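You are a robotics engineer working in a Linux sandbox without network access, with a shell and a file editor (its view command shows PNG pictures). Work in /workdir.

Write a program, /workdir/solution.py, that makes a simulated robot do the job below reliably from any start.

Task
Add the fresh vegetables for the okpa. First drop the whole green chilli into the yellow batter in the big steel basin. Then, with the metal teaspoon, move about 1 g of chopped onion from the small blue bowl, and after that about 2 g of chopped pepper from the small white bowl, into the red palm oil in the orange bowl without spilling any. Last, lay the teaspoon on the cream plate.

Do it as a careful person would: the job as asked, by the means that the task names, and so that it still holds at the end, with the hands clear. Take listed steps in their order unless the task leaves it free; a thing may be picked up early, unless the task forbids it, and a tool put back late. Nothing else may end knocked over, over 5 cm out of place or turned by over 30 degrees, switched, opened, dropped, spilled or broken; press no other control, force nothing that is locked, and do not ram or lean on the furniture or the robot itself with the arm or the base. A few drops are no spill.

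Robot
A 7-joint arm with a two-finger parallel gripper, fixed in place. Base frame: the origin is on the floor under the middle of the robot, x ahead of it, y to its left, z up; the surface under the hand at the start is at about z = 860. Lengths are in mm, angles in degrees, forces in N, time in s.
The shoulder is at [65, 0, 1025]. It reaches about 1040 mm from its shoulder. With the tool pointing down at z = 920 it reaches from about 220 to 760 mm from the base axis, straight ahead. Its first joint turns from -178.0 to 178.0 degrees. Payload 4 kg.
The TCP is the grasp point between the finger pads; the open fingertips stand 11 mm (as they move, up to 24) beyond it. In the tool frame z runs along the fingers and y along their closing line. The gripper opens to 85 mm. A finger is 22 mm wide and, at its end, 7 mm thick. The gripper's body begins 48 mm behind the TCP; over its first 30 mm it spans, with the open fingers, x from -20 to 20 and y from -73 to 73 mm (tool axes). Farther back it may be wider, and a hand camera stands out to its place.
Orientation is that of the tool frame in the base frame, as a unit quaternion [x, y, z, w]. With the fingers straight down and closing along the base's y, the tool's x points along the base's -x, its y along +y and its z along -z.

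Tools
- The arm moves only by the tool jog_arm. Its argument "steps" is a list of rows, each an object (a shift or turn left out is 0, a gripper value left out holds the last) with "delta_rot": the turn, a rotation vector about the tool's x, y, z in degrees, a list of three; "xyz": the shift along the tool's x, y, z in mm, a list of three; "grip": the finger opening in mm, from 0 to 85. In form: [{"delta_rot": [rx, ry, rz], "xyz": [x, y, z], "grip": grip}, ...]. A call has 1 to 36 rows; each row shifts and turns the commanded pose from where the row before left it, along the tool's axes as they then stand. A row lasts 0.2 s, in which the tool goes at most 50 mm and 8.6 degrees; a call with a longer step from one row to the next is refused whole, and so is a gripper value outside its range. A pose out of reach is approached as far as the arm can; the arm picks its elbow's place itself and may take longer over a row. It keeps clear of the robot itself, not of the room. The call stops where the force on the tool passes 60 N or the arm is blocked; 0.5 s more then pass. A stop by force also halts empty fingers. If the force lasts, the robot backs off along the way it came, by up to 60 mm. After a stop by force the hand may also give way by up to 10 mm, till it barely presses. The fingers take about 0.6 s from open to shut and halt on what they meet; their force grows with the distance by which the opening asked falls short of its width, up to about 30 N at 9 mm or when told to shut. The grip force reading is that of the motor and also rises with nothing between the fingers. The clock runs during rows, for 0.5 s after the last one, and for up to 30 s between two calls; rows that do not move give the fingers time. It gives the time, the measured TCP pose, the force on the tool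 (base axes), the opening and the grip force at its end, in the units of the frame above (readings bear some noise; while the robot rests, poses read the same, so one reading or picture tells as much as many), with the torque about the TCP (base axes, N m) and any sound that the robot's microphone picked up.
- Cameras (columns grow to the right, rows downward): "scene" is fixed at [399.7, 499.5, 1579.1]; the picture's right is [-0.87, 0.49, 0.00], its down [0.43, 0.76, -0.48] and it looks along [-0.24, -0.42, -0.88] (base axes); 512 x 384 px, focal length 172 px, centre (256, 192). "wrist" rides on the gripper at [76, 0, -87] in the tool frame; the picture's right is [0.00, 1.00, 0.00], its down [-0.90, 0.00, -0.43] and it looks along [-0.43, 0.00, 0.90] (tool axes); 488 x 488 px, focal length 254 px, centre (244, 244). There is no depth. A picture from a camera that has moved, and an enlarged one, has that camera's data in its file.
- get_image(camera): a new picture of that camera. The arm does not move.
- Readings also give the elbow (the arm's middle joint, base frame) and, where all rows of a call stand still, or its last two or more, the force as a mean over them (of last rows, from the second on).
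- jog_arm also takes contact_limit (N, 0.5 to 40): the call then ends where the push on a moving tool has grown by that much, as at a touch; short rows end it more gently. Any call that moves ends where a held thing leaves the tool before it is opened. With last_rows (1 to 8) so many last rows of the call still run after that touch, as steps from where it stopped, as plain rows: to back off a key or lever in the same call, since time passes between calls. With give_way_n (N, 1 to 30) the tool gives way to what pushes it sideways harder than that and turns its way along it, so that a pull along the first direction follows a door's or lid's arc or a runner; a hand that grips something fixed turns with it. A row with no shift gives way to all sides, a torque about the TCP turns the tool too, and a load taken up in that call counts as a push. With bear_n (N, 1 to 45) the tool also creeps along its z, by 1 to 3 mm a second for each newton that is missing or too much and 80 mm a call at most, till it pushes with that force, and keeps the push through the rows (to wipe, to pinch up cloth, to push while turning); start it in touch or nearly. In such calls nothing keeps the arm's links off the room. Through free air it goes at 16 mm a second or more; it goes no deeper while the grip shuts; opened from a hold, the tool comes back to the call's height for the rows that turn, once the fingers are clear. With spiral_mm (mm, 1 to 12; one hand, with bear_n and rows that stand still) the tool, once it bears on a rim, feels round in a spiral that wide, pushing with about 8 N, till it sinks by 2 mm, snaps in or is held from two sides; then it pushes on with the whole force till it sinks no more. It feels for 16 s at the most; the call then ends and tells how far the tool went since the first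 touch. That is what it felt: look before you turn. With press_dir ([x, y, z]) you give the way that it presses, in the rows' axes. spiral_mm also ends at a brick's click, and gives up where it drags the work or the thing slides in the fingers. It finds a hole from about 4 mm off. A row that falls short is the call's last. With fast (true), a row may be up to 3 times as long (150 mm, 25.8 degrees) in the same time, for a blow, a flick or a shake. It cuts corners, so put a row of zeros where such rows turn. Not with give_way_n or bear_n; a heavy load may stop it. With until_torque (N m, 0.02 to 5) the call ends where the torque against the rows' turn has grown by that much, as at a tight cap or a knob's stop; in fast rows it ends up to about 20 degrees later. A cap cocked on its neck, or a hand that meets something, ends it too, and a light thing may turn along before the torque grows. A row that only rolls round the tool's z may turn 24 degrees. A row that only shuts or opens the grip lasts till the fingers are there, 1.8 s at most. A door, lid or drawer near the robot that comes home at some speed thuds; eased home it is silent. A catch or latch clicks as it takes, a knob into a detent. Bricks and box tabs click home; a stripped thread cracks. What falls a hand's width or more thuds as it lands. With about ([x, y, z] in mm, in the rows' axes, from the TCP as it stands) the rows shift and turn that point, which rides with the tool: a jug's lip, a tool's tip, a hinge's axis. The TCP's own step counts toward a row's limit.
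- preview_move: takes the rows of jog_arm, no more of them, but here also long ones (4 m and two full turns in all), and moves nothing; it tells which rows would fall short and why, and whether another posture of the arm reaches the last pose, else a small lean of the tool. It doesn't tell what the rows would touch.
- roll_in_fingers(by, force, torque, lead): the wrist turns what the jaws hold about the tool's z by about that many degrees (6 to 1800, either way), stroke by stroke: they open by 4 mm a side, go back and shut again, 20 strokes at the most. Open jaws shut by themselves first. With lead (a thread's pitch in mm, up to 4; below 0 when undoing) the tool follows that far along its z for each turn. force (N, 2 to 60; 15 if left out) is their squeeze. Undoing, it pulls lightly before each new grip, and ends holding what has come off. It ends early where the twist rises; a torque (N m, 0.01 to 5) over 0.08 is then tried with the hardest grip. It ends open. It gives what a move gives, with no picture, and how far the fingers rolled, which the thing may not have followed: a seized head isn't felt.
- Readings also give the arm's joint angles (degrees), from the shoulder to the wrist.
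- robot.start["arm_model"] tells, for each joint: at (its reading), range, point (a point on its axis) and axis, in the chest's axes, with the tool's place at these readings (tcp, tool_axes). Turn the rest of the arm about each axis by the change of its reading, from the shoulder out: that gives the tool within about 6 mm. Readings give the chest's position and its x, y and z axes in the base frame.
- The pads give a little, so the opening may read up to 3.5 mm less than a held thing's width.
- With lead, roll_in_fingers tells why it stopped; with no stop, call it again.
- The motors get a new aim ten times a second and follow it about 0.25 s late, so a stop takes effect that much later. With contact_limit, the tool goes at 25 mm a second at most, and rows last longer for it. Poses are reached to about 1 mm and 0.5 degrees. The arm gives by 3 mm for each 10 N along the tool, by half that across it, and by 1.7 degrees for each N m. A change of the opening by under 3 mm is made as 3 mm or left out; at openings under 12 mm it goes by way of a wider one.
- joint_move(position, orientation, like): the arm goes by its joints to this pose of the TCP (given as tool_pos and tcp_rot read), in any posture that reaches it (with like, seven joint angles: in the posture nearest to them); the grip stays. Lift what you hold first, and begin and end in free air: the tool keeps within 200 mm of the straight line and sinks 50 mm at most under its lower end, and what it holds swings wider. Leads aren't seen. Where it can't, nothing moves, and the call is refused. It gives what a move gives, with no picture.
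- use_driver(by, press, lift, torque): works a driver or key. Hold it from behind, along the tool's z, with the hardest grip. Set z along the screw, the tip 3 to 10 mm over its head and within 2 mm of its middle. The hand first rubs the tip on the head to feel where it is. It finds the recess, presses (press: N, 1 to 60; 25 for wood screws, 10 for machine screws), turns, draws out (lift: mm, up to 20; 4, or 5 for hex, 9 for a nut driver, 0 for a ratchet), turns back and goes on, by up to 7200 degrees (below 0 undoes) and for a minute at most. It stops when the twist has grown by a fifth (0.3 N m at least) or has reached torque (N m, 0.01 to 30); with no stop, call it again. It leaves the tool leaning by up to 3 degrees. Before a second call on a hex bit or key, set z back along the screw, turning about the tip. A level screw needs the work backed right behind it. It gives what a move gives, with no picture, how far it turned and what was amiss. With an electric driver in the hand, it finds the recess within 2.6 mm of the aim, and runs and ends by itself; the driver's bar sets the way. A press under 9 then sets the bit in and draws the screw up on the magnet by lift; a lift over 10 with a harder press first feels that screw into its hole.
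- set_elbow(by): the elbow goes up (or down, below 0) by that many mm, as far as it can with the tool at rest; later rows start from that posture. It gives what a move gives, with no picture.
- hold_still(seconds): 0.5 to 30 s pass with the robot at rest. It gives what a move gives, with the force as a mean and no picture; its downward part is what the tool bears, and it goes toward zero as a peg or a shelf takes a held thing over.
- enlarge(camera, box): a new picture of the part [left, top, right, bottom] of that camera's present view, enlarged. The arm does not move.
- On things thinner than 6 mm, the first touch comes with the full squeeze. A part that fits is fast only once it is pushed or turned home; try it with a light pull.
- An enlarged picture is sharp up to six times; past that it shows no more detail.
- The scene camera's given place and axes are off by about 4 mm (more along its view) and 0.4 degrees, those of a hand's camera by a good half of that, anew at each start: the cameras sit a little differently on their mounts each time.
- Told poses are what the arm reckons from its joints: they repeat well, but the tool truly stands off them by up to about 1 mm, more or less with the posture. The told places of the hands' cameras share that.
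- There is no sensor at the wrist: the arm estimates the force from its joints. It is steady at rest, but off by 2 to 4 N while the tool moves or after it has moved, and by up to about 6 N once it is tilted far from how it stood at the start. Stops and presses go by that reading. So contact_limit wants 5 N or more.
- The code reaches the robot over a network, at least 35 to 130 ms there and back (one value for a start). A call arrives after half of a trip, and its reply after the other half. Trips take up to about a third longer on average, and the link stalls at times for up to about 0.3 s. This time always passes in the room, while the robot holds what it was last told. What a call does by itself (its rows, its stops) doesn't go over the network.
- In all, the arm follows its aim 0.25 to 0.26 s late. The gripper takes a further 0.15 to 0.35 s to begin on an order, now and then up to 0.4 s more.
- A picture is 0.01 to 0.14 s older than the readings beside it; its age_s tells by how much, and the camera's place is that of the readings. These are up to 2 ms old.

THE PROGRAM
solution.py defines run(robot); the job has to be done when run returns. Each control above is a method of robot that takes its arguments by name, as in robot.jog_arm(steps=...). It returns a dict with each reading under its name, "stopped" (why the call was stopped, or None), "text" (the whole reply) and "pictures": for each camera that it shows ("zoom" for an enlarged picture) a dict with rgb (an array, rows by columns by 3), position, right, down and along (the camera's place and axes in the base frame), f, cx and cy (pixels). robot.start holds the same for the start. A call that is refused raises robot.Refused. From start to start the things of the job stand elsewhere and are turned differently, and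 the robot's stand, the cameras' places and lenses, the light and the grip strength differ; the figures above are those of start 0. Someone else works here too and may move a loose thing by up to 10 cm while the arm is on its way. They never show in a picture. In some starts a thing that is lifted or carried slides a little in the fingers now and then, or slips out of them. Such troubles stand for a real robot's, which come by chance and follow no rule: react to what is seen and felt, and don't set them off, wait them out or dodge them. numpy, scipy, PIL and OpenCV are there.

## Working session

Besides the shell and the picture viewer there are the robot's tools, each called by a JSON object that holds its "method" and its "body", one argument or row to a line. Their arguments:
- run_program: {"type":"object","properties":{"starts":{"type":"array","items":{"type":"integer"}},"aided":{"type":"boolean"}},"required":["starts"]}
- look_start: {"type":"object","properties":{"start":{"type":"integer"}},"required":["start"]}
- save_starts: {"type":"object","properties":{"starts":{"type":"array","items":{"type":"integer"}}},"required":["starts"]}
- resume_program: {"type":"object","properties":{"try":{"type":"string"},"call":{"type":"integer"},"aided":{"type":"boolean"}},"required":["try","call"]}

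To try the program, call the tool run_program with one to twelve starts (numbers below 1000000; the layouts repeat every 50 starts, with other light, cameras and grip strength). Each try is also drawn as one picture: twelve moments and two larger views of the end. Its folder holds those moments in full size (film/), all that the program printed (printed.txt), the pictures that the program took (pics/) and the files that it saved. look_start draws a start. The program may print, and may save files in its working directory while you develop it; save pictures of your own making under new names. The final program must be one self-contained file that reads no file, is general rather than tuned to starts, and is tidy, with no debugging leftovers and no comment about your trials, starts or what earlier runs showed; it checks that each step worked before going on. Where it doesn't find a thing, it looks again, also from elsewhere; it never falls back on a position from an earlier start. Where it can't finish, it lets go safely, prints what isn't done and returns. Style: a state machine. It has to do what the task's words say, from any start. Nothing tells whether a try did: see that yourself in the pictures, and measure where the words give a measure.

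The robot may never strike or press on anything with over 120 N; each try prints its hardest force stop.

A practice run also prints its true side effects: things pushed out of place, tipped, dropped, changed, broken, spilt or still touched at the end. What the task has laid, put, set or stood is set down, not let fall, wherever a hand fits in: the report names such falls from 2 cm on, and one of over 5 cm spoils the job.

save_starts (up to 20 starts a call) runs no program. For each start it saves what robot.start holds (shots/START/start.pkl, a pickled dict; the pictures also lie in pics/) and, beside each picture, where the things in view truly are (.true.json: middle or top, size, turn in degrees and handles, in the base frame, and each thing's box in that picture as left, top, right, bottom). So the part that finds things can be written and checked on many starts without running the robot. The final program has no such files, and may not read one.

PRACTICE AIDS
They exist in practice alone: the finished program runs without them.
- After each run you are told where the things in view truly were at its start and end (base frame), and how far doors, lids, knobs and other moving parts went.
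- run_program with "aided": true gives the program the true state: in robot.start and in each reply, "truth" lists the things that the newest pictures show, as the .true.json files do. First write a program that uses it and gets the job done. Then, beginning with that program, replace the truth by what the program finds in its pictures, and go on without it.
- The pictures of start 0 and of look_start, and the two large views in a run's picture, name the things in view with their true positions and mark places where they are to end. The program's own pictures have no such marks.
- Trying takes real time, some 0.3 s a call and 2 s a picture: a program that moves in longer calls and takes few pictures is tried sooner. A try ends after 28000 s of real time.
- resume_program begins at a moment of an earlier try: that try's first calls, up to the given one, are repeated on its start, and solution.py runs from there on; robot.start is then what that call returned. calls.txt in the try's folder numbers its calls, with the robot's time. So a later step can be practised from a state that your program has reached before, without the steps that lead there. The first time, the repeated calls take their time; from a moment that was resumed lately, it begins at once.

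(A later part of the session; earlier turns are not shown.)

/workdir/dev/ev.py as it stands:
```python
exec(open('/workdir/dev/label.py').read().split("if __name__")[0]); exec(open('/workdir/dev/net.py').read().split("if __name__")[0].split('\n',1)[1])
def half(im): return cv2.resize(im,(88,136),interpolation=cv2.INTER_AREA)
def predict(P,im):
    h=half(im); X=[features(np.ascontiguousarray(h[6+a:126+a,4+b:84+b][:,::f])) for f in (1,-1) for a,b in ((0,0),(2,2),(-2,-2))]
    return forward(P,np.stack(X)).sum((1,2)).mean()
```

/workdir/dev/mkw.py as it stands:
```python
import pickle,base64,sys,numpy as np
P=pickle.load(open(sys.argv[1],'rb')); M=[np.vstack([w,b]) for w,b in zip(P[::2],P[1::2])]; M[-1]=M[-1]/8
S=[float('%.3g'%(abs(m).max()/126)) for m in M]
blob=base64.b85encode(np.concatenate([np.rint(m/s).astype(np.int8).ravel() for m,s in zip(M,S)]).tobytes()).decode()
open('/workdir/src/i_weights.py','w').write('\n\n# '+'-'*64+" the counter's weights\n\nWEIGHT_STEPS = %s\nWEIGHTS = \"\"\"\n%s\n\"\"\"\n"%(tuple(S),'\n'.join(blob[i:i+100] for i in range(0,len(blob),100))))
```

```bash
cd /workdir && cat src/a_geometry.py src/b_things.py src/d_counter.py src/f_arm.py src/g_finder.py
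```

```text
import base64
from collections import Counter, namedtuple
from contextlib import suppress
from enum import Enum

import cv2
import numpy as np
from numpy.lib.stride_tricks import sliding_window_view
from scipy.optimize import minimize
from scipy.spatial.transform import Rotation

TABLE = 860.0
UP = np.array([0.0, 0.0, 1.0])
TCP = np.zeros(3)


# ---------------------------------------------------------------- geometry

def heading(yaw):
    """Level unit vector(s) at a yaw in degrees."""
    yaw = np.radians(yaw)
    return np.stack([np.cos(yaw), np.sin(yaw), np.zeros_like(yaw)], -1)


def bearing(vector):
    return np.degrees(np.arctan2(vector[..., 1], vector[..., 0]))


def wrap(angle):
    return (angle + 180) % 360 - 180


def ramp(x, low, high):
    return np.clip((x - low) / (high - low), 0, 1)


def above(place, height):
    """The point that lies height over the table at a place."""
    return np.array([place[0], place[1], TABLE + height])


def apart(a, b):
    return np.hypot(a[..., 0] - b[..., 0], a[..., 1] - b[..., 1])


def circle(radius, height, count):
    return radius * heading(np.arange(count) * 360 / count) + height * UP


def lattice(*axes):
    """Every combination of the values on the axes, one a row."""
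    return np.stack(np.meshgrid(*axes, indexing="ij"), -1).reshape(-1, len(axes)).astype(float)


def turn(yaw, pitch=0.0, roll=0.0):
    angles = np.stack(np.broadcast_arrays(yaw, pitch, roll), -1)
    return Rotation.from_euler("ZYX", angles, degrees=True).as_matrix()


class Pose(namedtuple("Pose", "p yaw lean roll")):
    """A tool pose. The camera's side faces yaw, and lean tips the fingers that way."""

    @property
    def axes(self):
        return turn(self.yaw, -self.lean, 180 + self.roll)

    def point(self, local):
        return self.p + self.axes @ local

    def raised(self, by):
        return self._replace(p=self.p + by * UP)


def placing(local, world, yaw, lean=0.0, roll=0.0):
    """The pose that brings a point of the tool's frame to a point of the room."""
    return Pose(world - Pose(TCP, yaw, lean, roll).point(local), yaw, lean, roll)


def tipped(local, world, yaw, lean, toward, angle):
    """As placing, with the fingers tipped by a further angle toward a bearing."""
    more = angle * heading(toward - yaw)
    return placing(local, world, yaw, lean + more[0], more[1])


def sweep(start, poses, pivot, mm, deg):
    """Places and axes of the tool in steps along the poses, the pivot going straight."""
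    marks = [np.r_[pose.point(pivot), pose[1:]] for pose in (start, *poses)]
    steps = []
    for a, b in zip(marks, marks[1:]):
        shift, angle = np.linalg.norm((b - a)[:3]), np.linalg.norm((b - a)[3:])
        travel = shift + np.radians(angle) * np.linalg.norm(pivot)
        count = int(max(shift / mm, angle / deg, travel / 48)) + 1
        steps.append(np.linspace(a, b, count + 1)[1:])
    steps = np.vstack(steps)
    axes = turn(steps[:, 3], -steps[:, 4], 180 + steps[:, 5])
    return steps[:, :3] - axes @ pivot, axes


# ---------------------------------------------------------------- the things

Tint = namedtuple("Tint", "hue spread saturation")
YELLOW, ORANGE, RED = Tint(47, 12, 0.5), Tint(38, 13, 0.45), Tint(2, 20, 0.4)
BLUE, PURPLE, GREEN = Tint(212, 22, 0.35), Tint(305, 45, 0.13), Tint(105, 35, 0.35)
PINK = Tint(315, 35, 0.25)
PALE = None

# wall: radius and height of the inner wall from floor to rim; fill: those of the contents.
Dish = namedtuple("Dish", "name wall wall_tint fill fill_tint")
SMALL_WALL = ((30, 3.5), (39.5, 10), (44, 16), (50.5, 30), (57, 49))
BASIN = Dish("steel basin", ((105, 3), (138, 92), (150, 100)), YELLOW, (110, 45), YELLOW)
BLUE_BOWL = Dish("blue bowl", SMALL_WALL, BLUE, (38, 15), PURPLE)
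WHITE_BOWL = Dish("white bowl", SMALL_WALL, PALE, (38, 15), RED)
OIL_BOWL = Dish("orange bowl", ((28, 3), (62, 28), (93, 67)), ORANGE, (40, 15), RED)
PLATE = Dish("cream plate", ((55, 3.5), (75, 22), (100, 38)), PALE, (55, 4), PALE)
DISHES = (BASIN, BLUE_BOWL, WHITE_BOWL, OIL_BOWL, PLATE)

Thing = Enum("Thing", "CHILLI SPOON")
CHILLI_HEIGHT = 7.0

# The teaspoon at rest: place along it, half width and height of its edge.
SPOON_EDGE = np.array([
    (-70, 0, 1.5), (-69, 2.8, 1.5), (-67.5, 3.9, 1.5), (-65, 4.6, 1.5), (-50, 4.3, 2.5),
    (-30, 3.75, 5.5), (-10, 2.85, 9), (10, 2.1, 12.5), (17, 2.05, 13.2), (21, 2.4, 13),
    (25.1, 3.4, 12.5), (26.1, 5.6, 12.3), (27.1, 7.25, 12.2), (29.2, 9.2, 12), (32.3, 11.15, 11.6),
    (35.3, 12.5, 11.2), (39.4, 13.75, 10.7), (43.5, 14.3, 10.2), (47.6, 14.35, 9.6),
    (51.7, 13.85, 9.1), (55.8, 12.7, 8.6), (59.8, 11.25, 8.1), (63.9, 9.3, 7.5), (67, 7.05, 7.2),
    (69, 5, 6.8), (70.1, 3.5, 6.6), (70.3, 0, 6.5)])
SPOON_TIP = np.array([70.3, 0, 6.5])
SPOON_HOLLOW = np.array([47.0, 0, 9])
SPOON_UNDERSIDE = np.array([(-70, 0), (-52, 0.5), (-30, 4), (17, 12), (25, 11), (33, 4), (47, 0),
                            (60, 2), (70, 5.5)])
SPOON_BALANCE = 8
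SPOON_HANDLE = np.array([(-67.0, 0, 1), (-52, 0, 1.5), (-36, 0, 4), (10, 0, 11)])


def spoon_outline(step):
    """Points round the spoon's edge, closest together at its ends, and the edge's way at each."""
    pieces = np.linalg.norm(np.diff(SPOON_EDGE, axis=0), axis=1)
    length = np.r_[0, np.cumsum(pieces * np.interp(SPOON_EDGE[1:, 0], (-65, -50, 17, 25, 67, 70),
                                                   (2, 0.3, 0.3, 1, 1, 1.5)))]
    at = np.arange(step / 3, length[-1], step)
    here, ahead = (np.stack([np.interp(at + d, length, column) for column in SPOON_EDGE.T], -1)
                   for d in (0, 0.3))
    way = (ahead - here) / np.linalg.norm(ahead - here, axis=1, keepdims=True)
    return np.vstack([here, here * (1, -1, 1)]), np.vstack([way, way * (1, -1, 1)])


def ground(points, dishes):
    """The height of what a falling spoon would come to rest on at each of the points."""
    return np.max([np.interp(apart(points, place), *np.vstack([dish.wall, np.add(
        dish.wall[-1], (3, 0))]).T, right=0) for dish, place in dishes.items()], 0)


def resting(places, yaw, dishes):
    """The height and the pitch at which the spoon would rest at each place, among the dishes."""
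    span, pitches = np.arange(-69, 70, 3), np.arange(-42, 43, 3)
    floor = ground(places[:, None] + np.outer(span, heading(yaw)), dishes)
    underside = [np.insert(SPOON_UNDERSIDE, 1, 0, 1) @ axes.T for axes in turn(0, pitches)]
    heights = np.array([(floor - np.interp(span, *line.T[::2], np.inf, np.inf)).max(1)
                        for line in underside])
    lowest = np.argmin(heights - SPOON_BALANCE * np.sin(np.radians(pitches))[:, None], 0)
    return heights[lowest, np.arange(len(places))], pitches[lowest]


# ---------------------------------------------------------------- counting pieces

class PieceCounter:
    """Counts the chopped pieces on the spoon. They overlap and mirror in the steel, so a small
    convolutional net turns a plan of the spoon's hollow into a map of their density."""

    # Kernel size, channels in and out, and stride. Each kernel's weights end with its bias.
    LAYERS = ((5, 4, 12, 2), (3, 12, 20, 2), (3, 20, 20, 1), (3, 20, 20, 2), (3, 20, 20, 1),
              (3, 20, 16, 1), (1, 16, 1, 1))
    # Ellipses over the hollow, the tip and the neck: place along the spoon and half axes.
    PARTS = ((48, 25.5, 17.5), (70, 9.5, 13), (26, 6.5, 9))
    FRONT_ROWS = 6

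    def __init__(self):
        numbers = np.frombuffer(base64.b85decode("".join(WEIGHTS.split())), np.int8)
        ends = np.cumsum([(size * size * ins + 1) * outs for size, ins, outs, _ in self.LAYERS])
        self.weights = [step * part.reshape(-1, layer[2]) for step, part, layer
                        in zip(WEIGHT_STEPS, np.split(numbers, ends), self.LAYERS)]
        self.plan = lattice(np.arange(80.875, 21, -0.25), np.arange(19.875, -20, -0.25),
                            [SPOON_HOLLOW[2]]).reshape(240, 160, 3)
        along, across, _ = cv2.split(cv2.resize(self.plan, (80, 120)))
        self.mask = ramp(np.min([np.hypot((along - at) / a, across / b)
                                 for at, a, b in self.PARTS], 0), 1.06, 0.98)

    def density(self, plan):
        red, green, blue = cv2.split(np.log(plan.astype(np.float32) + 12))
        light = 0.6 * red + 0.2 * green + 0.2 * blue
        x = np.dstack([np.tanh(7 * (light - cv2.GaussianBlur(light, (0, 0), 2.5))),
                       1.5 * (light - np.average(light, weights=self.mask)),
                       1.5 * (red - green), 2 * (blue - green)]) * self.mask[..., None]
        for weights, (size, ins, outs, stride) in zip(self.weights, self.LAYERS):
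            padded = np.pad(x, ((size // 2,), (size // 2,), (0,)))
            patches = sliding_window_view(padded, (size, size, ins))[::stride, ::stride]
            y = patches.reshape(*patches.shape[:2], -1) @ weights[:-1] + weights[-1]
            y = np.maximum(y, 0) if outs > 1 else y
            x = x + y if (ins, stride) == (outs, 1) else y
        return x

    def count(self, view, hold):
        """How many pieces are on the spoon, and how many of them on its front."""
        smooth, maps = cv2.GaussianBlur(view.rgb, (0, 0), 0.6), []
        for shift, side in lattice((-1, 0, 1), (-1, 1)):
            local = self.plan * (1, side, 1) + (shift, shift, 0) - SPOON_HOLLOW
            points = view.pose.p + (hold.hollow + local @ hold.axes.T) @ view.pose.axes.T
            maps.append(self.density(cv2.resize(view.sample(smooth, points), (80, 120))))
        density = np.mean(maps, 0)
        return density.sum(), density[:self.FRONT_ROWS].sum()


# ---------------------------------------------------------------- the arm

class Trouble(Exception):
    """A step did not go as it should."""


class NoWay(Trouble):
    """The arm has no clear way to do a step."""


class Missing(Trouble):
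    """A thing was sought from all sides and not found."""


FINGERTIP = np.array([0.0, 0, 24])
# Tall things stand only beyond this distance from the shoulder, and no higher than this.
NEAR_ZONE, TALL = 560, 262
ANYWHERE = object()
UPPER_ARM, FOREARM, WRIST_TO_TCP = 420.8, 314.4, 309.4

# Balls (x, y, z, radius in the tool's frame) that cover fingers, gripper, camera and wrist.
HAND = np.array(
    [(x, y, 17, 7) for x in (-5, 5) for y in (-6, 6)]
    + [(0, side * y, z, r) for side in (-1, 1)
       for y, z, r in ((8, 0, 13), (18, -22, 18), (35, -50, 22), (42, -75, 24))]
    + [(0, 0, -70, 30), (0, 0, -110, 45), (-52, 0, -105, 22), (82, 0, -100, 25),
       (55, 0, -125, 15), (65, 28, -165, 25), (65, -28, -165, 25), (0, 0, -170, 48),
       (0, 0, -240, 48), (0, 0, -310, 55)], float)


class Arm:
    """Moves the tool through poses and takes pictures. Yaw is kept unwrapped, like joint 7."""

    def __init__(self, robot):
        self.robot = robot
        start = robot.start
        self.shoulder = np.array(start["arm_model"]["point"][0]) * (1, 1, 0) \
            + start["chest position"]
        self.lens = start["pictures"]["wrist"]
        self.opening = start["grip_width"]
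        self.read(start, self.azimuth(np.array(start["tool_pos"])) + start["joint angles"][6])
        self.mount = fit_mount(self.lens, self.pose)

    def read(self, reply, yaw_near):
        yaw, pitch, roll = Rotation.from_quat(reply["tcp_rot"]).as_euler("ZYX", degrees=True)
        self.pose = Pose(np.array(reply["tool_pos"], float), yaw_near + wrap(yaw - yaw_near),
                         -pitch, wrap(roll - 180))
        self.width = reply["grip_width"]
        self.wound = abs(reply["joint angles"][2]) > 40

    @property
    def holding(self):
        return self.width > self.opening + 1.2

    def azimuth(self, place):
        return bearing(place - self.shoulder)

    def radius(self, place):
        return apart(place, self.shoulder)

    def yaw_at(self, place, yaw):
        """The yaw unwrapped so that joint 7 can give it at a place."""
        return self.azimuth(place) + wrap(yaw - self.azimuth(place))

    def rows(self, places, axes):
        """The rows of jog_arm that lead from here through the given places and axes."""
        places, axes = np.vstack([self.pose.p, places]), np.vstack([[self.pose.axes], axes])
        shifts = np.einsum("nji,nj->ni", axes[:-1], np.diff(places, axis=0))
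        turns = Rotation.from_matrix(axes[:-1].transpose(0, 2, 1) @ axes[1:]).as_rotvec(True)
        return [{"xyz": s.tolist(), "delta_rot": t.tolist()} for s, t in zip(shifts, turns)]

    def reaches(self, poses):
        rows = self.rows([pose.p for pose in poses], [pose.axes for pose in poses])
        try:
            return "would fall short" not in self.robot.preview_move(steps=rows[:36])
        except self.robot.Refused:
            return True

    def move(self, *poses, pivot=TCP, mm=40, deg=8, **limits):
        places, axes = sweep(self.pose, poses, pivot, mm, deg)
        yaws = np.unwrap(np.r_[self.pose.yaw, bearing(axes[:, :, 0])], period=360)
        for part in np.array_split(np.arange(len(places)), -(-len(places) // 36)):
            reply = self.robot.jog_arm(steps=self.rows(places[part], axes[part]), **limits)
            self.read(reply, (yaws[part[0]] + yaws[part[-1] + 1]) / 2)
            if reply["stopped"]:
                raise Trouble(reply["stopped"])
            if np.linalg.norm(self.pose.p - places[part[-1]]) > 12:
                raise NoWay("the arm fell short of its aim")

    def lower(self, pose):
        """Go gently down to the pose, or as far as the first touch."""
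        places, axes = sweep(self.pose, [pose], TCP, 5, 4)
        self.read(self.robot.jog_arm(steps=self.rows(places, axes), contact_limit=10), pose.yaw)

    def rest(self):
        self.read(self.robot.hold_still(seconds=1), self.pose.yaw)

    def grip(self, opening):
        self.opening = opening
        self.read(self.robot.jog_arm(steps=[{"grip": opening}] * 2), self.pose.yaw)

    def straighten(self):
        """Bring the elbow upright, from where every joint has room both ways."""
        azimuth = self.azimuth(self.pose.p)
        twist = np.clip(self.pose.yaw - azimuth, -90, 90)
        place = above(self.shoulder + 400 * heading(azimuth), max(self.pose.p[2] - TABLE, 220))
        goal = Pose(place, azimuth + twist, 10, 0)
        with suppress(Trouble):
            self.move(goal, mm=30)
        with suppress(self.robot.Refused):
            self.read(self.robot.joint_move(
                position=place.tolist(),
                orientation=Rotation.from_matrix(goal.axes).as_quat().tolist(),
                like=[float(x) for x in (azimuth, 10, 0, 90, 0, 70, twist)]), goal.yaw)

    def way_to(self, goal):
        """Poses that lead to the goal on an arc round the shoulder, within the near zone."""
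        a, b = (np.r_[self.azimuth(pose.p), self.radius(pose.p), pose.p[2], pose[1:]]
                for pose in (self.pose, goal))
        swing = abs(b[0] - a[0])
        marks = np.linspace(a, b, int(max(swing / 8, abs(b[3] - a[3]) / 45)) + 2)[1:]
        if swing > 12:
            marks[:-1, 1] = np.minimum(marks[:-1, 1], NEAR_ZONE)
        return [Pose(self.shoulder * (1, 1, 0) + radius * heading(azimuth) + z * UP, *angles)
                for azimuth, radius, z, *angles in marks]

    def reach_margin(self, places, axes):
        """Roughly how many degrees the joints have to spare along a path."""
        wrist = places - WRIST_TO_TCP * axes[:, :, 2] - self.shoulder
        span = np.linalg.norm(wrist, axis=1, keepdims=True)
        out = wrist / span
        up = UP - out * out[:, 2:]
        up /= np.linalg.norm(up, axis=1, keepdims=True)
        foot = (span ** 2 + UPPER_ARM ** 2 - FOREARM ** 2) / (2 * span)
        forearm = wrist - out * foot - up * np.sqrt(np.maximum(UPPER_ARM ** 2 - foot ** 2, 0))
        elbow = (span[:, 0] ** 2 - UPPER_ARM ** 2 - FOREARM ** 2) / (2 * UPPER_ARM * FOREARM)
        bend = (forearm * axes[:, :, 2]).sum(1) / np.linalg.norm(forearm, axis=1)
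        elbow, bend = np.degrees(np.arccos(np.clip([elbow, bend], -1, 1)))
        return np.min([(730 - span[:, 0]) / 2, 145 - elbow, 117 - bend,
                       (apart(wrist, TCP) - 120) / 12])

    def look(self, at=None, half=40):
        """A wrist picture, enlarged to half mm round a point if one is given."""
        if at is None:
            reply = self.robot.get_image(camera="wrist")
            return View(reply["pictures"]["wrist"], self.pose, self.mount)
        local = self.mount.axes @ ((at - self.pose.p) @ self.pose.axes - self.mount.place)
        size = np.array(self.lens["rgb"].shape[1::-1])
        half = int(np.clip(half * self.lens["f"] / local[2], 42, size.min() // 2))
        middle = (self.lens["cx"], self.lens["cy"]) + self.lens["f"] * local[:2] / local[2]
        u, v = (int(x) for x in np.clip(middle, half, size - half))
        reply = self.robot.enlarge(camera="wrist", box=[u - half, v - half, u + half, v + half])
        return View(reply["pictures"]["zoom"], self.pose, self.mount)

    def look_from_room(self):
        return View(self.robot.get_image(camera="scene")["pictures"]["scene"])


class Planner:
    """Picks, among ways of doing a step, one that the arm reaches and that touches nothing."""

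    def __init__(self, arm):
        self.arm = arm
        self.dishes = {}
        self.carry(None)

    def carry(self, hold):
        """Reckon with a spoon in the hand, or with none."""
        self.hold, self.balls = hold, HAND
        if hold is not None:
            self.balls = np.vstack([HAND, [(*hold.point(at), 4) for at in SPOON_HANDLE]])

    def gap(self, places, axes, target=None):
        """The least room that the hand has along a path, in mm. It has to keep from the table,
        from the dishes, and from the tall things that may stand behind its target."""
        centres = places[:, None] + np.einsum("nij,kj->nki", axes, self.balls[:, :3])
        height, size = centres[..., 2] - TABLE, self.balls[:, 3]
        gaps = [(height - size - 45)[:, self.balls[:, 2] < -90].min()]
        outermost = self.arm.radius(centres) + size
        if target is ANYWHERE:
            gaps.append(np.maximum(height - size - TALL, NEAR_ZONE + 0.3 * height - outermost).min())
        elif target is not None:
            gaps.append((self.arm.radius(target) + 130 + 0.4 * height - outermost).min())
        for dish, place in self.dishes.items():
            section = np.stack([apart(centres, place), height], -1)
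            wall = np.array(dish.wall, float)
            for a, b in zip(wall, wall[1:]):
                along = np.clip((section - a) @ (b - a) / ((b - a) @ (b - a)), 0, 1)
                off = np.linalg.norm(section - a - along[..., None] * (b - a), axis=-1)
                gaps.append((off - size).min())
        return min(gaps)

    def choose(self, options, target=None, pivot=TCP):
        """The best of the (cost, poses) options, the way to the first pose included."""
        arm, queue = self.arm, [(cost, False, k) for k, (cost, _) in enumerate(options)]
        while queue:
            queue.sort(reverse=True)
            cost, weighed, k = queue.pop()
            poses = options[k][1]
            way = arm.way_to(poses[0])
            if weighed:
                if arm.reaches(way + poses[1:]):
                    return poses
                continue
            work, way = sweep(poses[0], poses, pivot, 8, 4), sweep(arm.pose, way, TCP, 25, 8)
            reach, gap = arm.reach_margin(*work), self.gap(*work, target)
            if min(reach, gap) > 0:
                cost += (max(5 - reach, 0) + max(8 - gap, 0)
                         + max(2 - arm.reach_margin(*way), 0) + max(10 - self.gap(*way), 0))
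                queue.append((cost, True, k))
        raise NoWay("no clear way was found")

    def go(self, pose, mm=40):
        self.arm.move(*self.arm.way_to(pose), mm=mm)

    def face(self, place, yaws=None, distance=410):
        """Bring the wrist camera to that distance from a place, as nearly over it as it goes."""
        arm = self.arm
        azimuth = arm.azimuth(place)
        place = place - max(arm.radius(place) - 760, 0) * heading(azimuth)
        twist = arm.pose.yaw - arm.azimuth(arm.pose.p)
        lean, angles = 12, (-24, -12, 0, 8, 16, 24, 32, 40)
        if self.hold is not None:
            lean, angles = self.hold.lean + 12, (0, 8)
        if yaws is None:
            yaws = azimuth + np.arange(-150, 151, 30)
        sight = np.array([-0.21, 0, 0.98])
        options = [(abs(yaw - azimuth - twist) / 60 + abs(angle) / 8 + 40 * (1 - part),
                    [tipped(CAMERA + part * distance * sight, place, yaw, lean, azimuth, angle)])
                   for yaw in yaws for angle in angles for part in (1, 0.9, 0.8, 0.7)]
        self.go(self.choose(options, ANYWHERE)[0])


# ---------------------------------------------------------------- finding things

CLEAR_RIM, CLEAR_SPOON, CLEAR_HOLD, CLEAR_PROP = 0.6, 0.55, 0.5, 0.45


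class Finder:
    """Keeps track of where things are, and seeks them when they are not there."""

    def __init__(self, arm, planner):
        self.arm, self.planner = arm, planner
        span = np.arange(-1140, 1141, 12)
        table = lattice(span, span, [TABLE])
        self.table = table[(arm.radius(table) > 150) & (arm.radius(table) < 1020)]
        room = arm.look_from_room()
        self.middle = np.median([arm.azimuth(dish_places([room], dish, self.table)[0][0])
                                 for dish in DISHES])
        self.lies = {}

    def views_of(self, places, distance, inward=0):
        """Whole and enlarged pictures from over those of the places that the arm gets to."""
        arm, views = self.arm, []
        twist = 90 * np.sign(arm.pose.yaw - arm.azimuth(arm.pose.p))
        for place in places:
            with suppress(NoWay):
                self.planner.face(place, [arm.azimuth(place) + twist], distance)
                views += [arm.look(), arm.look(place - inward * heading(arm.azimuth(place)), 200)]
        return views

    def survey(self, offset=0):
        """Go over the whole table and note where the dishes stand."""
        arm = self.arm
        stops = self.middle + offset + np.array([-48, -16, 16, 48])
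        if arm.azimuth(arm.pose.p) > self.middle:
            stops = stops[::-1]
        views = self.views_of([above(arm.shoulder + (520 + 4 * offset) * heading(stop), 0)
                               for stop in stops], 470, 150) + [arm.look_from_room()]
        for dish in DISHES:
            self.planner.dishes[dish] = find_dish(views, dish, self.table)[0]
        return views

    def outlooks(self, place):
        """Sets of pictures, from ever further afield, in which to seek a thing last seen there."""
        if place is not None:
            side = 90 * heading(self.arm.azimuth(place) + 90)
            yield self.views_of([place - side, place + side], 410)
        yield self.survey()
        yield self.survey(16)

    def guesses(self, thing, views):
        """The few likeliest places and yaws of the chilli or the spoon within the arm's reach."""
        limit = 900 if thing is Thing.CHILLI else 720
        within = self.table[self.arm.radius(self.table) < limit]
        found = [find for view in views for find in
                 (find_chillies(view) if thing is Thing.CHILLI else find_spoons(view, within))]
        kept = []
        for _, place, yaw in sorted(found, key=lambda find: find[0]):
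            if self.arm.radius(place) < limit and all(apart(place, at) > 30 for at, _ in kept):
                kept.append((place, yaw))
        return kept[:3]

    def candidates(self, thing):
        """Places and yaws that are worth a close look, beginning where the thing last lay."""
        place = None
        if thing in self.lies:
            place, yaw = self.lies[thing]
            yield place, yaw
        for views in self.outlooks(place):
            yield from self.guesses(thing, views)

    def dish_is_there(self, dish, view):
        """Whether the picture shows the dish about where it stood; its place is then updated."""
        place, quality = fit_rim(view, dish, self.planner.dishes[dish])
        if quality > CLEAR_RIM:
            self.planner.dishes[dish] = place
        return quality > CLEAR_RIM

    def seek_dish(self, dish):
        for views in self.outlooks(self.planner.dishes[dish]):
            place, quality = find_dish(views + [self.arm.look_from_room()], dish, self.table)
            if quality > CLEAR_RIM:
                self.planner.dishes[dish] = place
                return
        raise Missing(f"the {dish.name} was not found")

    def chilli(self):
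        """The chilli's place and yaw, seen from close by."""
        arm = self.arm
        for guess, _ in self.candidates(Thing.CHILLI):
            with suppress(NoWay):
                self.planner.face(guess)
                found = find_chillies(arm.look(guess, 170))
                for misfit, place, yaw in sorted(found, key=lambda find: find[0]):
                    if misfit < 0.7 and arm.radius(place) < 900:
                        self.lies[Thing.CHILLI] = place, yaw
                        return place, yaw
        raise Missing("the chilli was not found")

    def spoon_lies_near(self, guess, yaw):
        """Whether a close look shows the spoon flat on the table there; its lie is then noted."""
        with suppress(NoWay):
            yaw = self.arm.yaw_at(guess, yaw)
            self.planner.face(guess, [yaw])
            place, yaw, _, quality = fit_spoon(self.arm.look(guess, 90), guess, yaw, 12)
            if quality > CLEAR_SPOON and all(apart(place, middle) > dish.wall[0][0]
                                             for dish, middle in self.planner.dishes.items()):
                self.lies[Thing.SPOON] = place, yaw
                return True
        return False

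    def spoon(self):
        """The metal spoon's place and yaw on the table, seen from close by."""
        if any(self.spoon_lies_near(*guess) for guess in self.candidates(Thing.SPOON)):
            return self.lies[Thing.SPOON]
        raise Missing("the teaspoon was not found")

    def propped_spoon(self):
        """The place, yaw and pitch of a fallen spoon, if it has come to rest on a dish."""
        place, yaw = self.lies[Thing.SPOON]
        if self.spoon_lies_near(place, yaw):
            return None
        for side in 80 * heading(self.arm.azimuth(place) + np.array([90, 0])):
            views = self.views_of([place - side, place + side], 350)
            for dish in DISHES:
                any(self.dish_is_there(dish, view) for view in views[::2])
            if any(self.spoon_lies_near(*guess) for guess in self.guesses(Thing.SPOON, views)):
                return None
            q, quality = find_propped_spoon(views[1::2], place, self.planner.dishes)
            if quality > CLEAR_PROP and (q[2] > TABLE + 2.5 or abs(q[4]) > 4):
                return q[:3], q[3], q[4]
        return None
```

```bash
cd /workdir && cat src/c_vision.py; cat dev/hooks.py dev/trace.py dev/story.sh dev/build.sh
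```

```text
# ---------------------------------------------------------------- seeing

CAMERA = np.array([76.0, 0, -87])
Mount = namedtuple("Mount", "place axes")


def edge_tensor(rgb):
    """Each pixel's edge direction as a vector at twice its angle, of length 1 if it is clear."""
    image = cv2.GaussianBlur(np.sqrt(rgb.astype(np.float32) + 6), (0, 0), 0.8)
    image -= 0.5 * cv2.GaussianBlur(image, (0, 0), 4)
    gx, gy = (cv2.Sobel(image, -1, *order) / 8 for order in ((1, 0), (0, 1)))
    xx, yy, xy = (gx * gx).mean(-1), (gy * gy).mean(-1), (gx * gy).mean(-1)
    weight = np.sqrt((xx + yy) / (xx + yy + 0.03)) / (xx + yy + 0.003)
    return np.dstack([yy - xx, -2 * xy]) * weight[..., None]


class View:
    """A picture with its camera's geometry. That of the wrist camera follows from the tool's
    pose and the camera's mount, and the hand hides the foot of its picture."""

    def __init__(self, picture, pose=None, mount=None):
        self.rgb = np.ascontiguousarray(picture["rgb"])
        self.f = picture["f"]
        self.centre = np.array([picture["cx"], picture["cy"]])
        self.size = np.array(self.rgb.shape[1::-1], float)
        self.pose = pose
        if pose is None:
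            self.eye = np.array(picture["position"], float)
            self.axes = np.array([picture[key] for key in ("right", "down", "along")], float)
        else:
            self.eye, self.axes = pose.point(mount.place), mount.axes @ pose.axes.T
            self.size[1] = min(self.size[1], self.centre[1] + 0.1 * self.f)
        smooth = cv2.GaussianBlur(self.rgb.astype(np.float32), (0, 0), 0.7)
        self.hsv = cv2.cvtColor(smooth, cv2.COLOR_RGB2HSV)
        self.tensors = {}

    def pixels(self, points):
        local = (points - self.eye) @ self.axes.T
        return self.centre + self.f * local[..., :2] / np.maximum(local[..., 2:], 1e-3)

    def rays(self, pixels):
        rays = np.c_[pixels - self.centre, np.full(len(pixels), self.f)] @ self.axes
        return rays / np.linalg.norm(rays, axis=1, keepdims=True)

    def sees(self, points):
        pixels = self.pixels(points)
        return np.all((pixels > 1) & (pixels < self.size - 1), -1)

    def scale(self, point):
        """Pixels to the mm at a point."""
        return self.f / np.linalg.norm(point - self.eye)

    def sample(self, image, points):
        grid = (self.pixels(points) - 0.5).astype(np.float32)
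        return np.concatenate([cv2.remap(image, grid[i:i + 30000], None, cv2.INTER_LINEAR)
                               for i in range(0, len(grid), 30000)])

    def tinted(self, tint):
        hue, saturation, value = np.moveaxis(self.hsv, -1, 0)
        return (ramp(abs(wrap(hue - tint.hue)), 1.3 * tint.spread, 0.7 * tint.spread)
                * ramp(saturation, tint.saturation - 0.07, tint.saturation + 0.07)
                * ramp(value, 15, 35))

    def edges(self, points, ways, blur):
        """How well an edge runs through each point along its way, from -1 to 1."""
        blur = max(0.7, round(blur, 1))
        if blur not in self.tensors:
            self.tensors[blur] = cv2.GaussianBlur(edge_tensor(self.rgb), (0, 0), blur)
        way = self.pixels(points + ways) - self.pixels(points)
        dx, dy = way[..., 0], way[..., 1]
        tensor = self.sample(self.tensors[blur], points)
        return ((tensor[..., 0] * (dx * dx - dy * dy) + tensor[..., 1] * 2 * dx * dy)
                / (dx * dx + dy * dy + 1e-9))


def climb(score, start, steps):
    """The nearby parameters at which score, which takes them in rows, is highest."""
    simplex = start + np.vstack([0 * np.array(steps), np.diag(steps)])
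    best = minimize(lambda q: -score(q[None])[0], start, method="Nelder-Mead",
                    options=dict(initial_simplex=simplex, xatol=0.03, fatol=1e-4))
    return best.x, -best.fun


def fit_mount(picture, pose):
    """The wrist camera's place and axes on the tool, by the faces of the wide open fingers."""
    view = View(picture)
    corners = np.array([(11, 44.4, -26), (11, 44.4, 8.3), (11, 49.3, 8.3), (11, 49.3, -26)])
    sides = np.roll(corners, -1, 0) - corners
    points = np.vstack([corners + part * sides for part in np.linspace(0.15, 0.85, 8)])
    ways = np.tile(np.sign(sides), (8, 1))
    points, ways = (np.vstack([part, part * (1, -1, 1)]) for part in (points, ways))

    def score(q, blur):
        seen = view.eye + (points - q[:, None]) @ pose.axes.T
        return view.edges(seen, ways @ pose.axes.T, blur).mean(1)

    span = np.arange(-6, 6.1, 0.6)
    tries = CAMERA + lattice(span, span, 1.5 * span)
    place, quality = climb(lambda q: score(q, 0.7), tries[np.argmax(score(tries, 1))], (0.5,) * 3)
    return Mount(place if quality > 0.5 else CAMERA, view.axes @ pose.axes)


def dish_likeness(view, dish, places):
    """How much the colours at each place look like the dish, and how much of it is in view."""
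    (rim, top), (fill, level) = dish.wall[-1], dish.fill
    radii, heights = np.array(dish.wall).T
    side = 0.86 * rim
    rings = (circle(side, np.interp(side, radii, heights), 16),
             np.vstack([circle(0.75 * fill, level, 10), circle(0.35 * fill, level, 4)]),
             circle(rim + 12, top, 16))
    rings = [places[:, None] + ring for ring in rings]
    seen = [view.sees(ring) for ring in rings]
    value = np.ascontiguousarray(view.hsv[..., 2])
    ground = np.where(seen[2], view.sample(value, rings[2]), np.inf)
    ground = np.sort(ground, 1)[np.arange(len(places)), seen[2].sum(1) // 3][:, None]

    def share(tint, k):
        if tint is PALE:
            dull = ramp(view.hsv[..., 1], 0.42, 0.3)
            match = ramp(view.sample(value, rings[k]) / (ground + 3), 1.25, 1.8) \
                * view.sample(dull, rings[k])
        else:
            match = view.sample(view.tinted(tint), rings[k])
        return (match * seen[k]).sum(1) / np.maximum(seen[k].sum(1), 1)

    likeness = (share(dish.wall_tint, 0) * np.sqrt(share(dish.fill_tint, 1))
                * (1 - share(dish.wall_tint, 2)))
    return likeness, np.min([part.mean(1) for part in seen], 0)


def dish_places(views, dish, places, count=1):
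    """The places that look most like the dish in all the views together, with their scores."""
    total, weight = np.zeros(len(places)), np.full(len(places), 0.1)
    for view in views:
        near = view.sees(places + 20 * UP)
        if near.any():
            likeness, seen = dish_likeness(view, dish, places[near])
            total[near] += likeness * seen ** 2
            weight[near] += seen ** 2
    score, found = total / weight, []
    for _ in range(count):
        best = np.argmax(score)
        found.append((places[best], score[best]))
        score = np.where(apart(places, places[best]) < 100, 0, score)
    return found


def fit_rim(view, dish, place):
    """The dish's place from the edge of its rim, and how well that edge shows."""
    rim, top = dish.wall[-1]
    spokes = circle(1, 0, 120)
    spokes = spokes[view.sees(place + top * UP + rim * spokes)]
    if len(spokes) < 50:
        return place, 0.0
    ways = np.cross(UP, spokes)

    def score(q, blur):
        points = (place + top * UP + (q * (1, 1, 0))[:, None]
                  + (rim + np.clip(q[:, 2], -2.5, 2.5))[:, None, None] * spokes)
        return view.edges(points, ways, blur * view.scale(place)).mean(1)

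    span = np.linspace(-0.3, 0.3, 25) * rim
    tries = lattice(span, span, (-1.5, 1))
    q = tries[np.argmax(score(tries, rim / 57))]
    q, quality = climb(lambda q: score(q, 0.5), q, (1, 1, 1))
    return place + q * (1, 1, 0), quality


def find_dish(views, dish, places):
    """The dish's place by its colours and its rim, and how well the rim shows."""
    fits = [(likeness, *fit_rim(view, dish, place))
            for place, likeness in dish_places(views, dish, places, 2) for view in views]
    return max(fits, key=lambda fit: fit[0] + fit[2])[1:]


def find_chillies(view):
    """Each green patch of the chilli's shape, as (misfit, place, yaw)."""
    mask = (view.tinted(GREEN) > 0.3).astype(np.uint8)
    mask = cv2.morphologyEx(mask, cv2.MORPH_CLOSE, np.ones((3, 3)))
    count, labels, stats, _ = cv2.connectedComponentsWithStats(mask)
    found = []
    for label in range(1, count):
        if stats[label, cv2.CC_STAT_AREA] < 12:
            continue
        rays = view.rays(np.argwhere(labels == label)[:, ::-1] + 0.5)
        if rays[:, 2].max() > -0.3:
            continue
        points = view.eye + rays * (TABLE + CHILLI_HEIGHT - view.eye[2]) / rays[:, 2:]
        spread, axes = np.linalg.eigh(np.cov(points[:, :2].T))
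        width, length = 3.5 * np.sqrt(np.maximum(spread, 1e-3))
        hue = np.median(view.hsv[labels == label, 0])
        misfit = np.linalg.norm([np.log(length / 61) / 0.35, np.log(width / 16) / 0.7,
                                 (hue - 99) / 25])
        if misfit < 1:
            found.append((misfit, above(points.mean(0), 0), bearing(axes[:, 1])))
    return found


def spoon_score(view, outline, origins, axes, blur):
    """How well the spoon's outline shows, for each of its poses."""
    points, ways = (np.einsum("nij,kj->nki", axes, part) for part in outline)
    return view.edges(origins[:, None] + points, ways, blur * view.scale(origins[0])).mean(1)


def spoon_guesses(view, places, count):
    """Places and yaws, in the area of the given places, where the spoon may lie."""
    places = places[view.sees(places)]
    if not len(places):
        return []
    cell = 2.0
    xs, ys = (np.arange(low - 80, high + 80, cell)
              for low, high in zip(places.min(0)[:2], places.max(0)[:2]))
    ground = lattice(xs, ys, [places[0, 2] + 9]).reshape(len(xs), len(ys), 3)
    plan, seen = view.sample(view.rgb, ground), view.sees(ground)
    light = np.log(plan.min(-1).astype(np.float32) + 20)
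    shine = np.clip(light - cv2.GaussianBlur(light, (0, 0), 9), -0.3, 0.3)
    layers = np.dstack([cv2.GaussianBlur(edge_tensor(plan), (0, 0), 0.7), shine])
    layers = cv2.split(layers * cv2.erode(seen.astype(np.float32), np.ones((7, 7)))[..., None])
    points, ways = spoon_outline(2)
    flanks = points + 7 * np.sign(points) * (0, 1, 0)
    best, yaws = np.full(seen.shape, -1.0), np.zeros(seen.shape)
    for yaw in np.arange(0, 360, 5.0):
        edge, flank, middle = (tuple(np.rint(p @ turn(yaw).T / cell + 40).astype(int).T[:2])
                               for p in (points, flanks, points * (1, 0.4, 1)))
        twice = heading(2 * (90 - yaw - bearing(ways)))
        stamp = np.zeros((81, 81, 3), np.float32)
        np.add.at(stamp, edge, twice)
        np.add.at(stamp, flank, -0.5 * twice)
        np.add.at(stamp, middle, (0, 0, 0.5))
        score = sum(cv2.filter2D(layer, -1, part) for layer, part in zip(layers, cv2.split(stamp)))
        yaws[score > best] = yaw
        best = np.maximum(best, score)
    guesses = []
    for _ in range(count):
        at = np.unravel_index(np.argmax(best), best.shape)
        guesses.append((ground[at] - 9 * UP, yaws[at]))
        best[apart(ground, ground[at]) < 15] = -1
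    return guesses


def fit_spoon(view, place, yaw, span=4):
    """The lying spoon's place, yaw and roll near a guess, and how well its outline shows."""
    outline = spoon_outline(2)

    def score(q, blur):
        return spoon_score(view, outline, place + q[:, :3] * (1, 1, 0),
                           turn(yaw + q[:, 2], 0, q[:, 3]), blur) - (q[:, 3] / 40) ** 4

    shifts = np.arange(-span, span + 0.1, 1.0)
    tries = lattice(shifts, shifts, np.arange(-6, 6.1, 1.0), (-10, 0, 10))
    scores = np.concatenate([score(part, 0.5) for part in np.array_split(tries, len(shifts))])
    q, quality = max((climb(lambda q: score(q, 0.3), q, (0.7, 0.7, 0.7, 6))
                      for q in tries[np.argsort(-scores)[:3]]), key=lambda fit: fit[1])
    return place + q[:3] * (1, 1, 0), yaw + q[2], q[3], quality


def find_spoons(view, places):
    """Each metal spoon that may lie at one of the places, as (misfit, place, yaw)."""
    found = []
    for guess in spoon_guesses(view, places, 4):
        place, yaw, _, quality = fit_spoon(view, *guess)
        spine = place + (SPOON_EDGE * (1, 0, 1)) @ turn(yaw).T
        plastic = view.sample(view.tinted(PINK), spine[None]).mean() > 0.5
        if quality > 0.48 and not plastic:
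            found.append((1 - quality, place, yaw))
    return found


def find_propped_spoon(views, place, dishes):
    """The spoon in, on or against a dish near a place, as its place, yaw, pitch and roll in one
    row, and how well it shows. Its handle counts most, for its hollow may be buried."""
    points, ways = spoon_outline(1.5)
    kept = (points[:, 0] < 25) | (np.arange(len(points)) % 3 == 0)
    outline = points[kept], ways[kept]

    def score(q, blur):
        axes = turn(*q[:, 3:].T)
        return np.mean([spoon_score(view, outline, q[:, :3], axes, blur) for view in views], 0)

    span = np.arange(-112, 113, 3.5)
    places, tries = above(place, 0) + lattice(span, span, [0]), []
    for yaw in range(0, 360 * bool(views), 4):
        heights, pitches = resting(places, yaw, dishes)
        q = np.c_[places + np.outer(heights, UP), np.full(len(places), yaw), pitches, 0 * pitches]
        q = q[heights > 2]
        if len(q):
            scores = score(q, 1.4)
            tries += [(scores[k], *q[k]) for k in np.argsort(-scores)[:3]]
    fits = [climb(lambda q: score(q, 0.4) - (q[:, 5] / 60) ** 2, np.array(q), (1, 1, 3, 1, 2, 8))
            for _, *q in sorted(tries)[-16:]]
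    return max(fits, key=lambda fit: fit[1], default=(None, 0))


class Hold:
    """How the spoon sits in the fingers: the place of its hollow in the tool's frame, the
    tool's lean at which it lies level, its skew and its roll. Rows of these give many holds."""

    def __init__(self, values):
        self.values = np.asarray(values, float)
        self.hollow, self.lean, skew, self.roll = self.values[..., :3], *self.values.T[3:]
        self.axes = np.swapaxes(turn(0, -self.lean, 180), -1, -2) @ turn(skew, 0, self.roll)
        self.tip = self.point(SPOON_TIP)

    def point(self, local):
        return self.hollow + self.axes @ (local - SPOON_HOLLOW)

    @property
    def pinch(self):
        """Where the handle passes between the pads, in the tool's frame."""
        back, front = self.point(SPOON_HANDLE[2]), self.point(SPOON_HANDLE[3])
        return back + (front - back) * back[..., :1] / (back - front)[..., :1]


def fit_hold(view, hold, reach):
    """The hold within reach mm of an earlier one, and how well the spoon's outline shows."""
    outline = spoon_outline(1.5)

    def score(q, blur):
        holds = Hold(q)
        origins = view.pose.p + holds.point(TCP) @ view.pose.axes.T
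        side, depth = holds.pinch.T[1:]
        change = (((q - hold.values) / (3, 6, 4, 3, 6, 20)) ** 2).sum(1)
        doubt = ((side / 2) ** 2 + ((depth - 15) / 7) ** 4 + (q[:, 4] / 8) ** 2
                 + 2 * change / (1 + change))
        return spoon_score(view, outline, origins, view.pose.axes @ holds.axes, blur) - doubt / 50

    x, y, z, lean, _, roll = hold.values
    tries = lattice(x + np.arange(-reach, reach + 1, 1.5), y + np.arange(-3, 4, 1.5),
                    z + np.arange(-reach, reach + 1, 3), lean + np.arange(-reach, reach + 1, 3))
    tries = np.c_[tries, -np.degrees(tries[:, 1] / tries[:, 0]), np.full(len(tries), roll)]
    tries = tries[abs(Hold(tries).pinch[:, 2] - 14) < 10]
    tries = [hold.values, *tries[np.argsort(-score(tries, 0.8))[:3]]]
    fits = [climb(lambda q: score(q, 0.3), q, (0.7, 0.7, 2, 2, 1, 8)) for q in tries]
    q, quality = max(fits, key=lambda fit: fit[1])
    return Hold(q), quality


# ================= dev hooks
import pickle as _pk, time as _time
_LOG=open('log.txt','w')
def log(*a): print(*a,file=_LOG,flush=True)
class _Spy:
    def __init__(s,robot):
        s._r=robot; s.start=robot.start; s.Refused=robot.Refused; s.n=0; s.truth={}; s.last=robot.start; s.tag=''; s._t(robot.start)
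    def _t(s,r):
        for t in r.get('truth') or []: s.truth[t['name']]=t
    def jog_arm(s,**k):
        r=s._r.jog_arm(**k); s.n+=1; s.last=r
        y,p,ro=Rotation.from_quat(r['tcp_rot']).as_euler('ZYX',degrees=True)
        log('  #%d t%.1f rows %d'%(s.n,r['t'],len(k['steps'])),np.round(r['tool_pos']).astype(int),'%d %d %d'%(y,-p,wrap(ro-180)),'F',np.round(r['contact_force']).astype(int),'w',r['grip_width'],'j',np.round(r['joint angles']).astype(int)[[0,1,2,6]],r['stopped'] or '',[x for x in r if 'reach' in x or 'sound' in x or 'heard' in x] or '')
        return r
    def joint_move(s,**k):
        r=s._r.joint_move(**k); s.n+=1; s.last=r; log('  #%d joint_move t%.1f'%(s.n,r['t']),np.round(r['joint angles']).astype(int),r['stopped']); return r
    def hold_still(s,**k):
        r=s._r.hold_still(**k); s.n+=1; s.last=r; return r
    def preview_move(s,**k):
        r=s._r.preview_move(**k); s.n+=1
        if 'would fall short' in r: log('  #%d preview short'%s.n)
        return r
    def _pic(s,r):
        s.n+=1; s._t(r); pic=dict(list(r['pictures'].values())[0]); pic.pop('rgb')
        _pk.dump(dict(pic=pic,truth=r.get('truth'),p=s.last['tool_pos'],q=s.last['tcp_rot'],tag=s.tag),open('v%03d.pkl'%s.n,'wb'))
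        log('  #%d picture'%s.n); return r
    def get_image(s,**k): return s._pic(s._r.get_image(**k))
    def enlarge(s,**k): return s._pic(s._r.enlarge(**k))
    def __getattr__(s,n): return getattr(s._r,n)
_Job=Job
def _wrapfn(name,fmt):
    f=globals()[name]
    def g(*a,**k):
        r=f(*a,**k); log('    '+name,fmt(r,a)); return r
    globals()[name]=g
def _holdfmt(r,a):
    h,q=r; t=SPY.truth.get('teaspoon'); pose=a[0].pose; o=pose.point(h.point(np.array([0,0,7.])))
    ax=pose.axes@h.axes
    return '#%d %s q%.2f depth %.0f | err %s pitch %.0f/%s'%(SPY.n,np.round(h.values).astype(int),q,h.pinch[2],t and np.round((o-t['centre'])@pose.axes).astype(int),np.degrees(np.arcsin(-ax[2,0])),t and t['tilt'])
_wrapfn('fit_hold',_holdfmt)
_dit=Finder.dish_is_there
def _dit2(s,dish,view):
    p,q=fit_rim(view,dish,s.planner.dishes[dish]); t=SPY.truth.get(dish.name)
    log('    rim',dish.name,'%.2f'%q,t and np.round(p-t['centre'],1)[:2]); return _dit(s,dish,view)
Finder.dish_is_there=_dit2
for _s in State:
    _n=_s.name.lower()
    if hasattr(Job,_n):
        def _mk(n,f):
            def g(s):
                log(n.upper(),'load',s.load,{k:round(float(v),1) for k,v in s.added.items()}); SPY.tag=n; return f(s)
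            return g
        setattr(Job,_n,_mk(_n,getattr(Job,_n)))
def run(robot):
    global SPY
    SPY=_Spy(robot); np.set_printoptions(suppress=True); j=Job(SPY); _pk.dump(tuple(j.arm.mount),open('mount.pkl','wb')); j.run()
_wrapfn('fit_spoon',lambda r,a:'r%.0f q%.2f'%r[2:]+(' err %s tilt %s'%(np.round(r[0]-SPY.truth['teaspoon']['centre'],1),SPY.truth['teaspoon']['tilt']) if 'teaspoon' in SPY.truth else ''))
_wrapfn('find_propped_spoon',lambda r,a:'%s q%.2f'%(None if r[0] is None else r[0].round(),r[1])+(' true %s %s %s'%tuple(SPY.truth['teaspoon'][k] for k in ('centre','yaw','tilt')) if 'teaspoon' in SPY.truth else ''))

_pos=Job.pieces_on_spoon
def _pos2(s):
    r=_pos(s); log('    pieces #%d'%SPY.n,np.round(r,2),s.planner.hold.values.round(2).tolist()); return r
Job.pieces_on_spoon=_pos2
#!/bin/bash
grep -E "^[A-Z]|pieces|stopped" runs/$1/log.txt | sed -E 's/ load .*//; s/^ +pieces (#[0-9]+) \[ *([-0-9.]+) +([-0-9.]+) *\].*/\1=\2\/\3/; s/^ +(#[0-9]+).*(stopped[^;]{0,50}).*/[\1 \2]/' | tr '\n' ' ' | sed 's/ SCOOP/\nSCOOP/g'; echo
#!/bin/bash
cd /workdir; cat src/[a-z]_*.py "$@" > solution.py; python -c "compile(open('solution.py').read(),'s','exec')" && wc -l solution.py
```

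```bash
cd /workdir && ls runs/027_start2 | grep -v pkl; cat runs/044_start2/printed.txt; ls runs/044_start2/film; grep -ril "spill" runs/*start2/ 2>/dev/null | head; dev/story.sh 044_start2; python dev/mkw.py data/f2.net; cat /tmp/n8.py | head -40
```

```text
calls.txt
film
film.png
log.txt
pics
printed.txt
solution.py
onion: about 1.02 g of 1 g in the oil
pepper: about 1.99 g of 2 g in the oil
Done.
00_0s.png
01_16s.png
02_55s.png
03_73s.png
04_109s.png
05_147s.png
06_188s.png
07_239s.png
08_301s.png
09_356s.png
10_441s.png
11_521s.png
runs/027_start2/solution.py
SURVEY PICK_CHILLI DROP_CHILLI PICK_SPOON
SCOOP COUNT #61=2.93/0.55 #64=3.02/0. POUR #72=0./0.
SCOOP COUNT #80=4.73/1.63 #83=6.49/0. PUT_BACK #91=0.01/0.
SCOOP COUNT #99=0.92/0.34 #102=1.02/0. POUR #110=0./0.
SCOOP COUNT #118=1.06/0.41 #121=0.98/0. POUR #129=0./0.
SCOOP COUNT #137=1.91/0.62 #140=2.06/0. POUR #148=0./0. NEXT_PORTION
SCOOP COUNT #156=0.01/0. #159=0./0.
SCOOP COUNT #167=0.01/0. #170=0./0.
SCOOP COUNT #178=3.07/0.92 #181=3.98/0.02 POUR #189=0./0.
SCOOP COUNT #197=2.69/0.85 #200=2.9/0. POUR #208=0.01/0.
SCOOP COUNT #216=2.64/1.23 #219=2.63/0.51 PUT_BACK #227=0.02/0.02
SCOOP COUNT #235=3.28/1.04 #238=2.68/0. POUR #246=0./0.
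SCOOP COUNT #254=7.12/2.97 #257=5.99/0.93 PUT_BACK #265=0./0.
SCOOP COUNT #273=4.21/1.13 #276=4.94/0. POUR #284=0./0.
SCOOP COUNT #292=1.77/0.99 #295=1.98/1.01 PUT_BACK #303=0.01/0.01
SCOOP COUNT #311=1.94/0.75 #314=2.03/0.01 POUR #322=0./0. NEXT_PORTION LAY_SPOON CHECK 
exec(open('/workdir/dev/ev.py').read())
C=PieceCounter(); P=pickle.load(open(sys.argv[1],'rb'))
run='runs/036_start23'; S={d['n']:d for d in shots(run)}; R=pickle.load(open(run+'/rec.pkl','rb')); L=[r for r in loads() if r['id'].startswith('36s23')]
for r,l in list(zip(R,L))[:8]:
    t=time.time(); s=r['shots'][1]; print(MAN[l['id']],np.round(C.count(S[s['n']]['view'],Hold(s['hold'])),2),round(predict(P,l['views'][1]['img']),2),round(time.time()-t,2))
```

{"method": "look_start", "body": {
  "start": 2
}}

```text
t: 0.0
tool_pos: [330.5, 179.7, 1180.3]
tcp_rot: [-0.001, 1.0, 0.0, -0.001]
contact_force: [0.0, 0.0, 0.0]
ft_torque: [0.0, 0.0, 0.0]
grip_width: 85.1
gripper_force: 0.1
joint angles: [33.7, 1.8, 0.4, 80.0, 0.0, 98.2, 146.7]
elbow: [73.9, 2.9, 1445.0]
chest position: [-0.2, 0.1, 1024.6]
chest axes: [[1.0, 0.0004, 0.0], [-0.0004, 1.0, 0.0], [0.0, 0.0, 1.0]]
pictures: runs/045_start2/pics/000_scene.png, runs/045_start2/pics/000_wrist.png
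```

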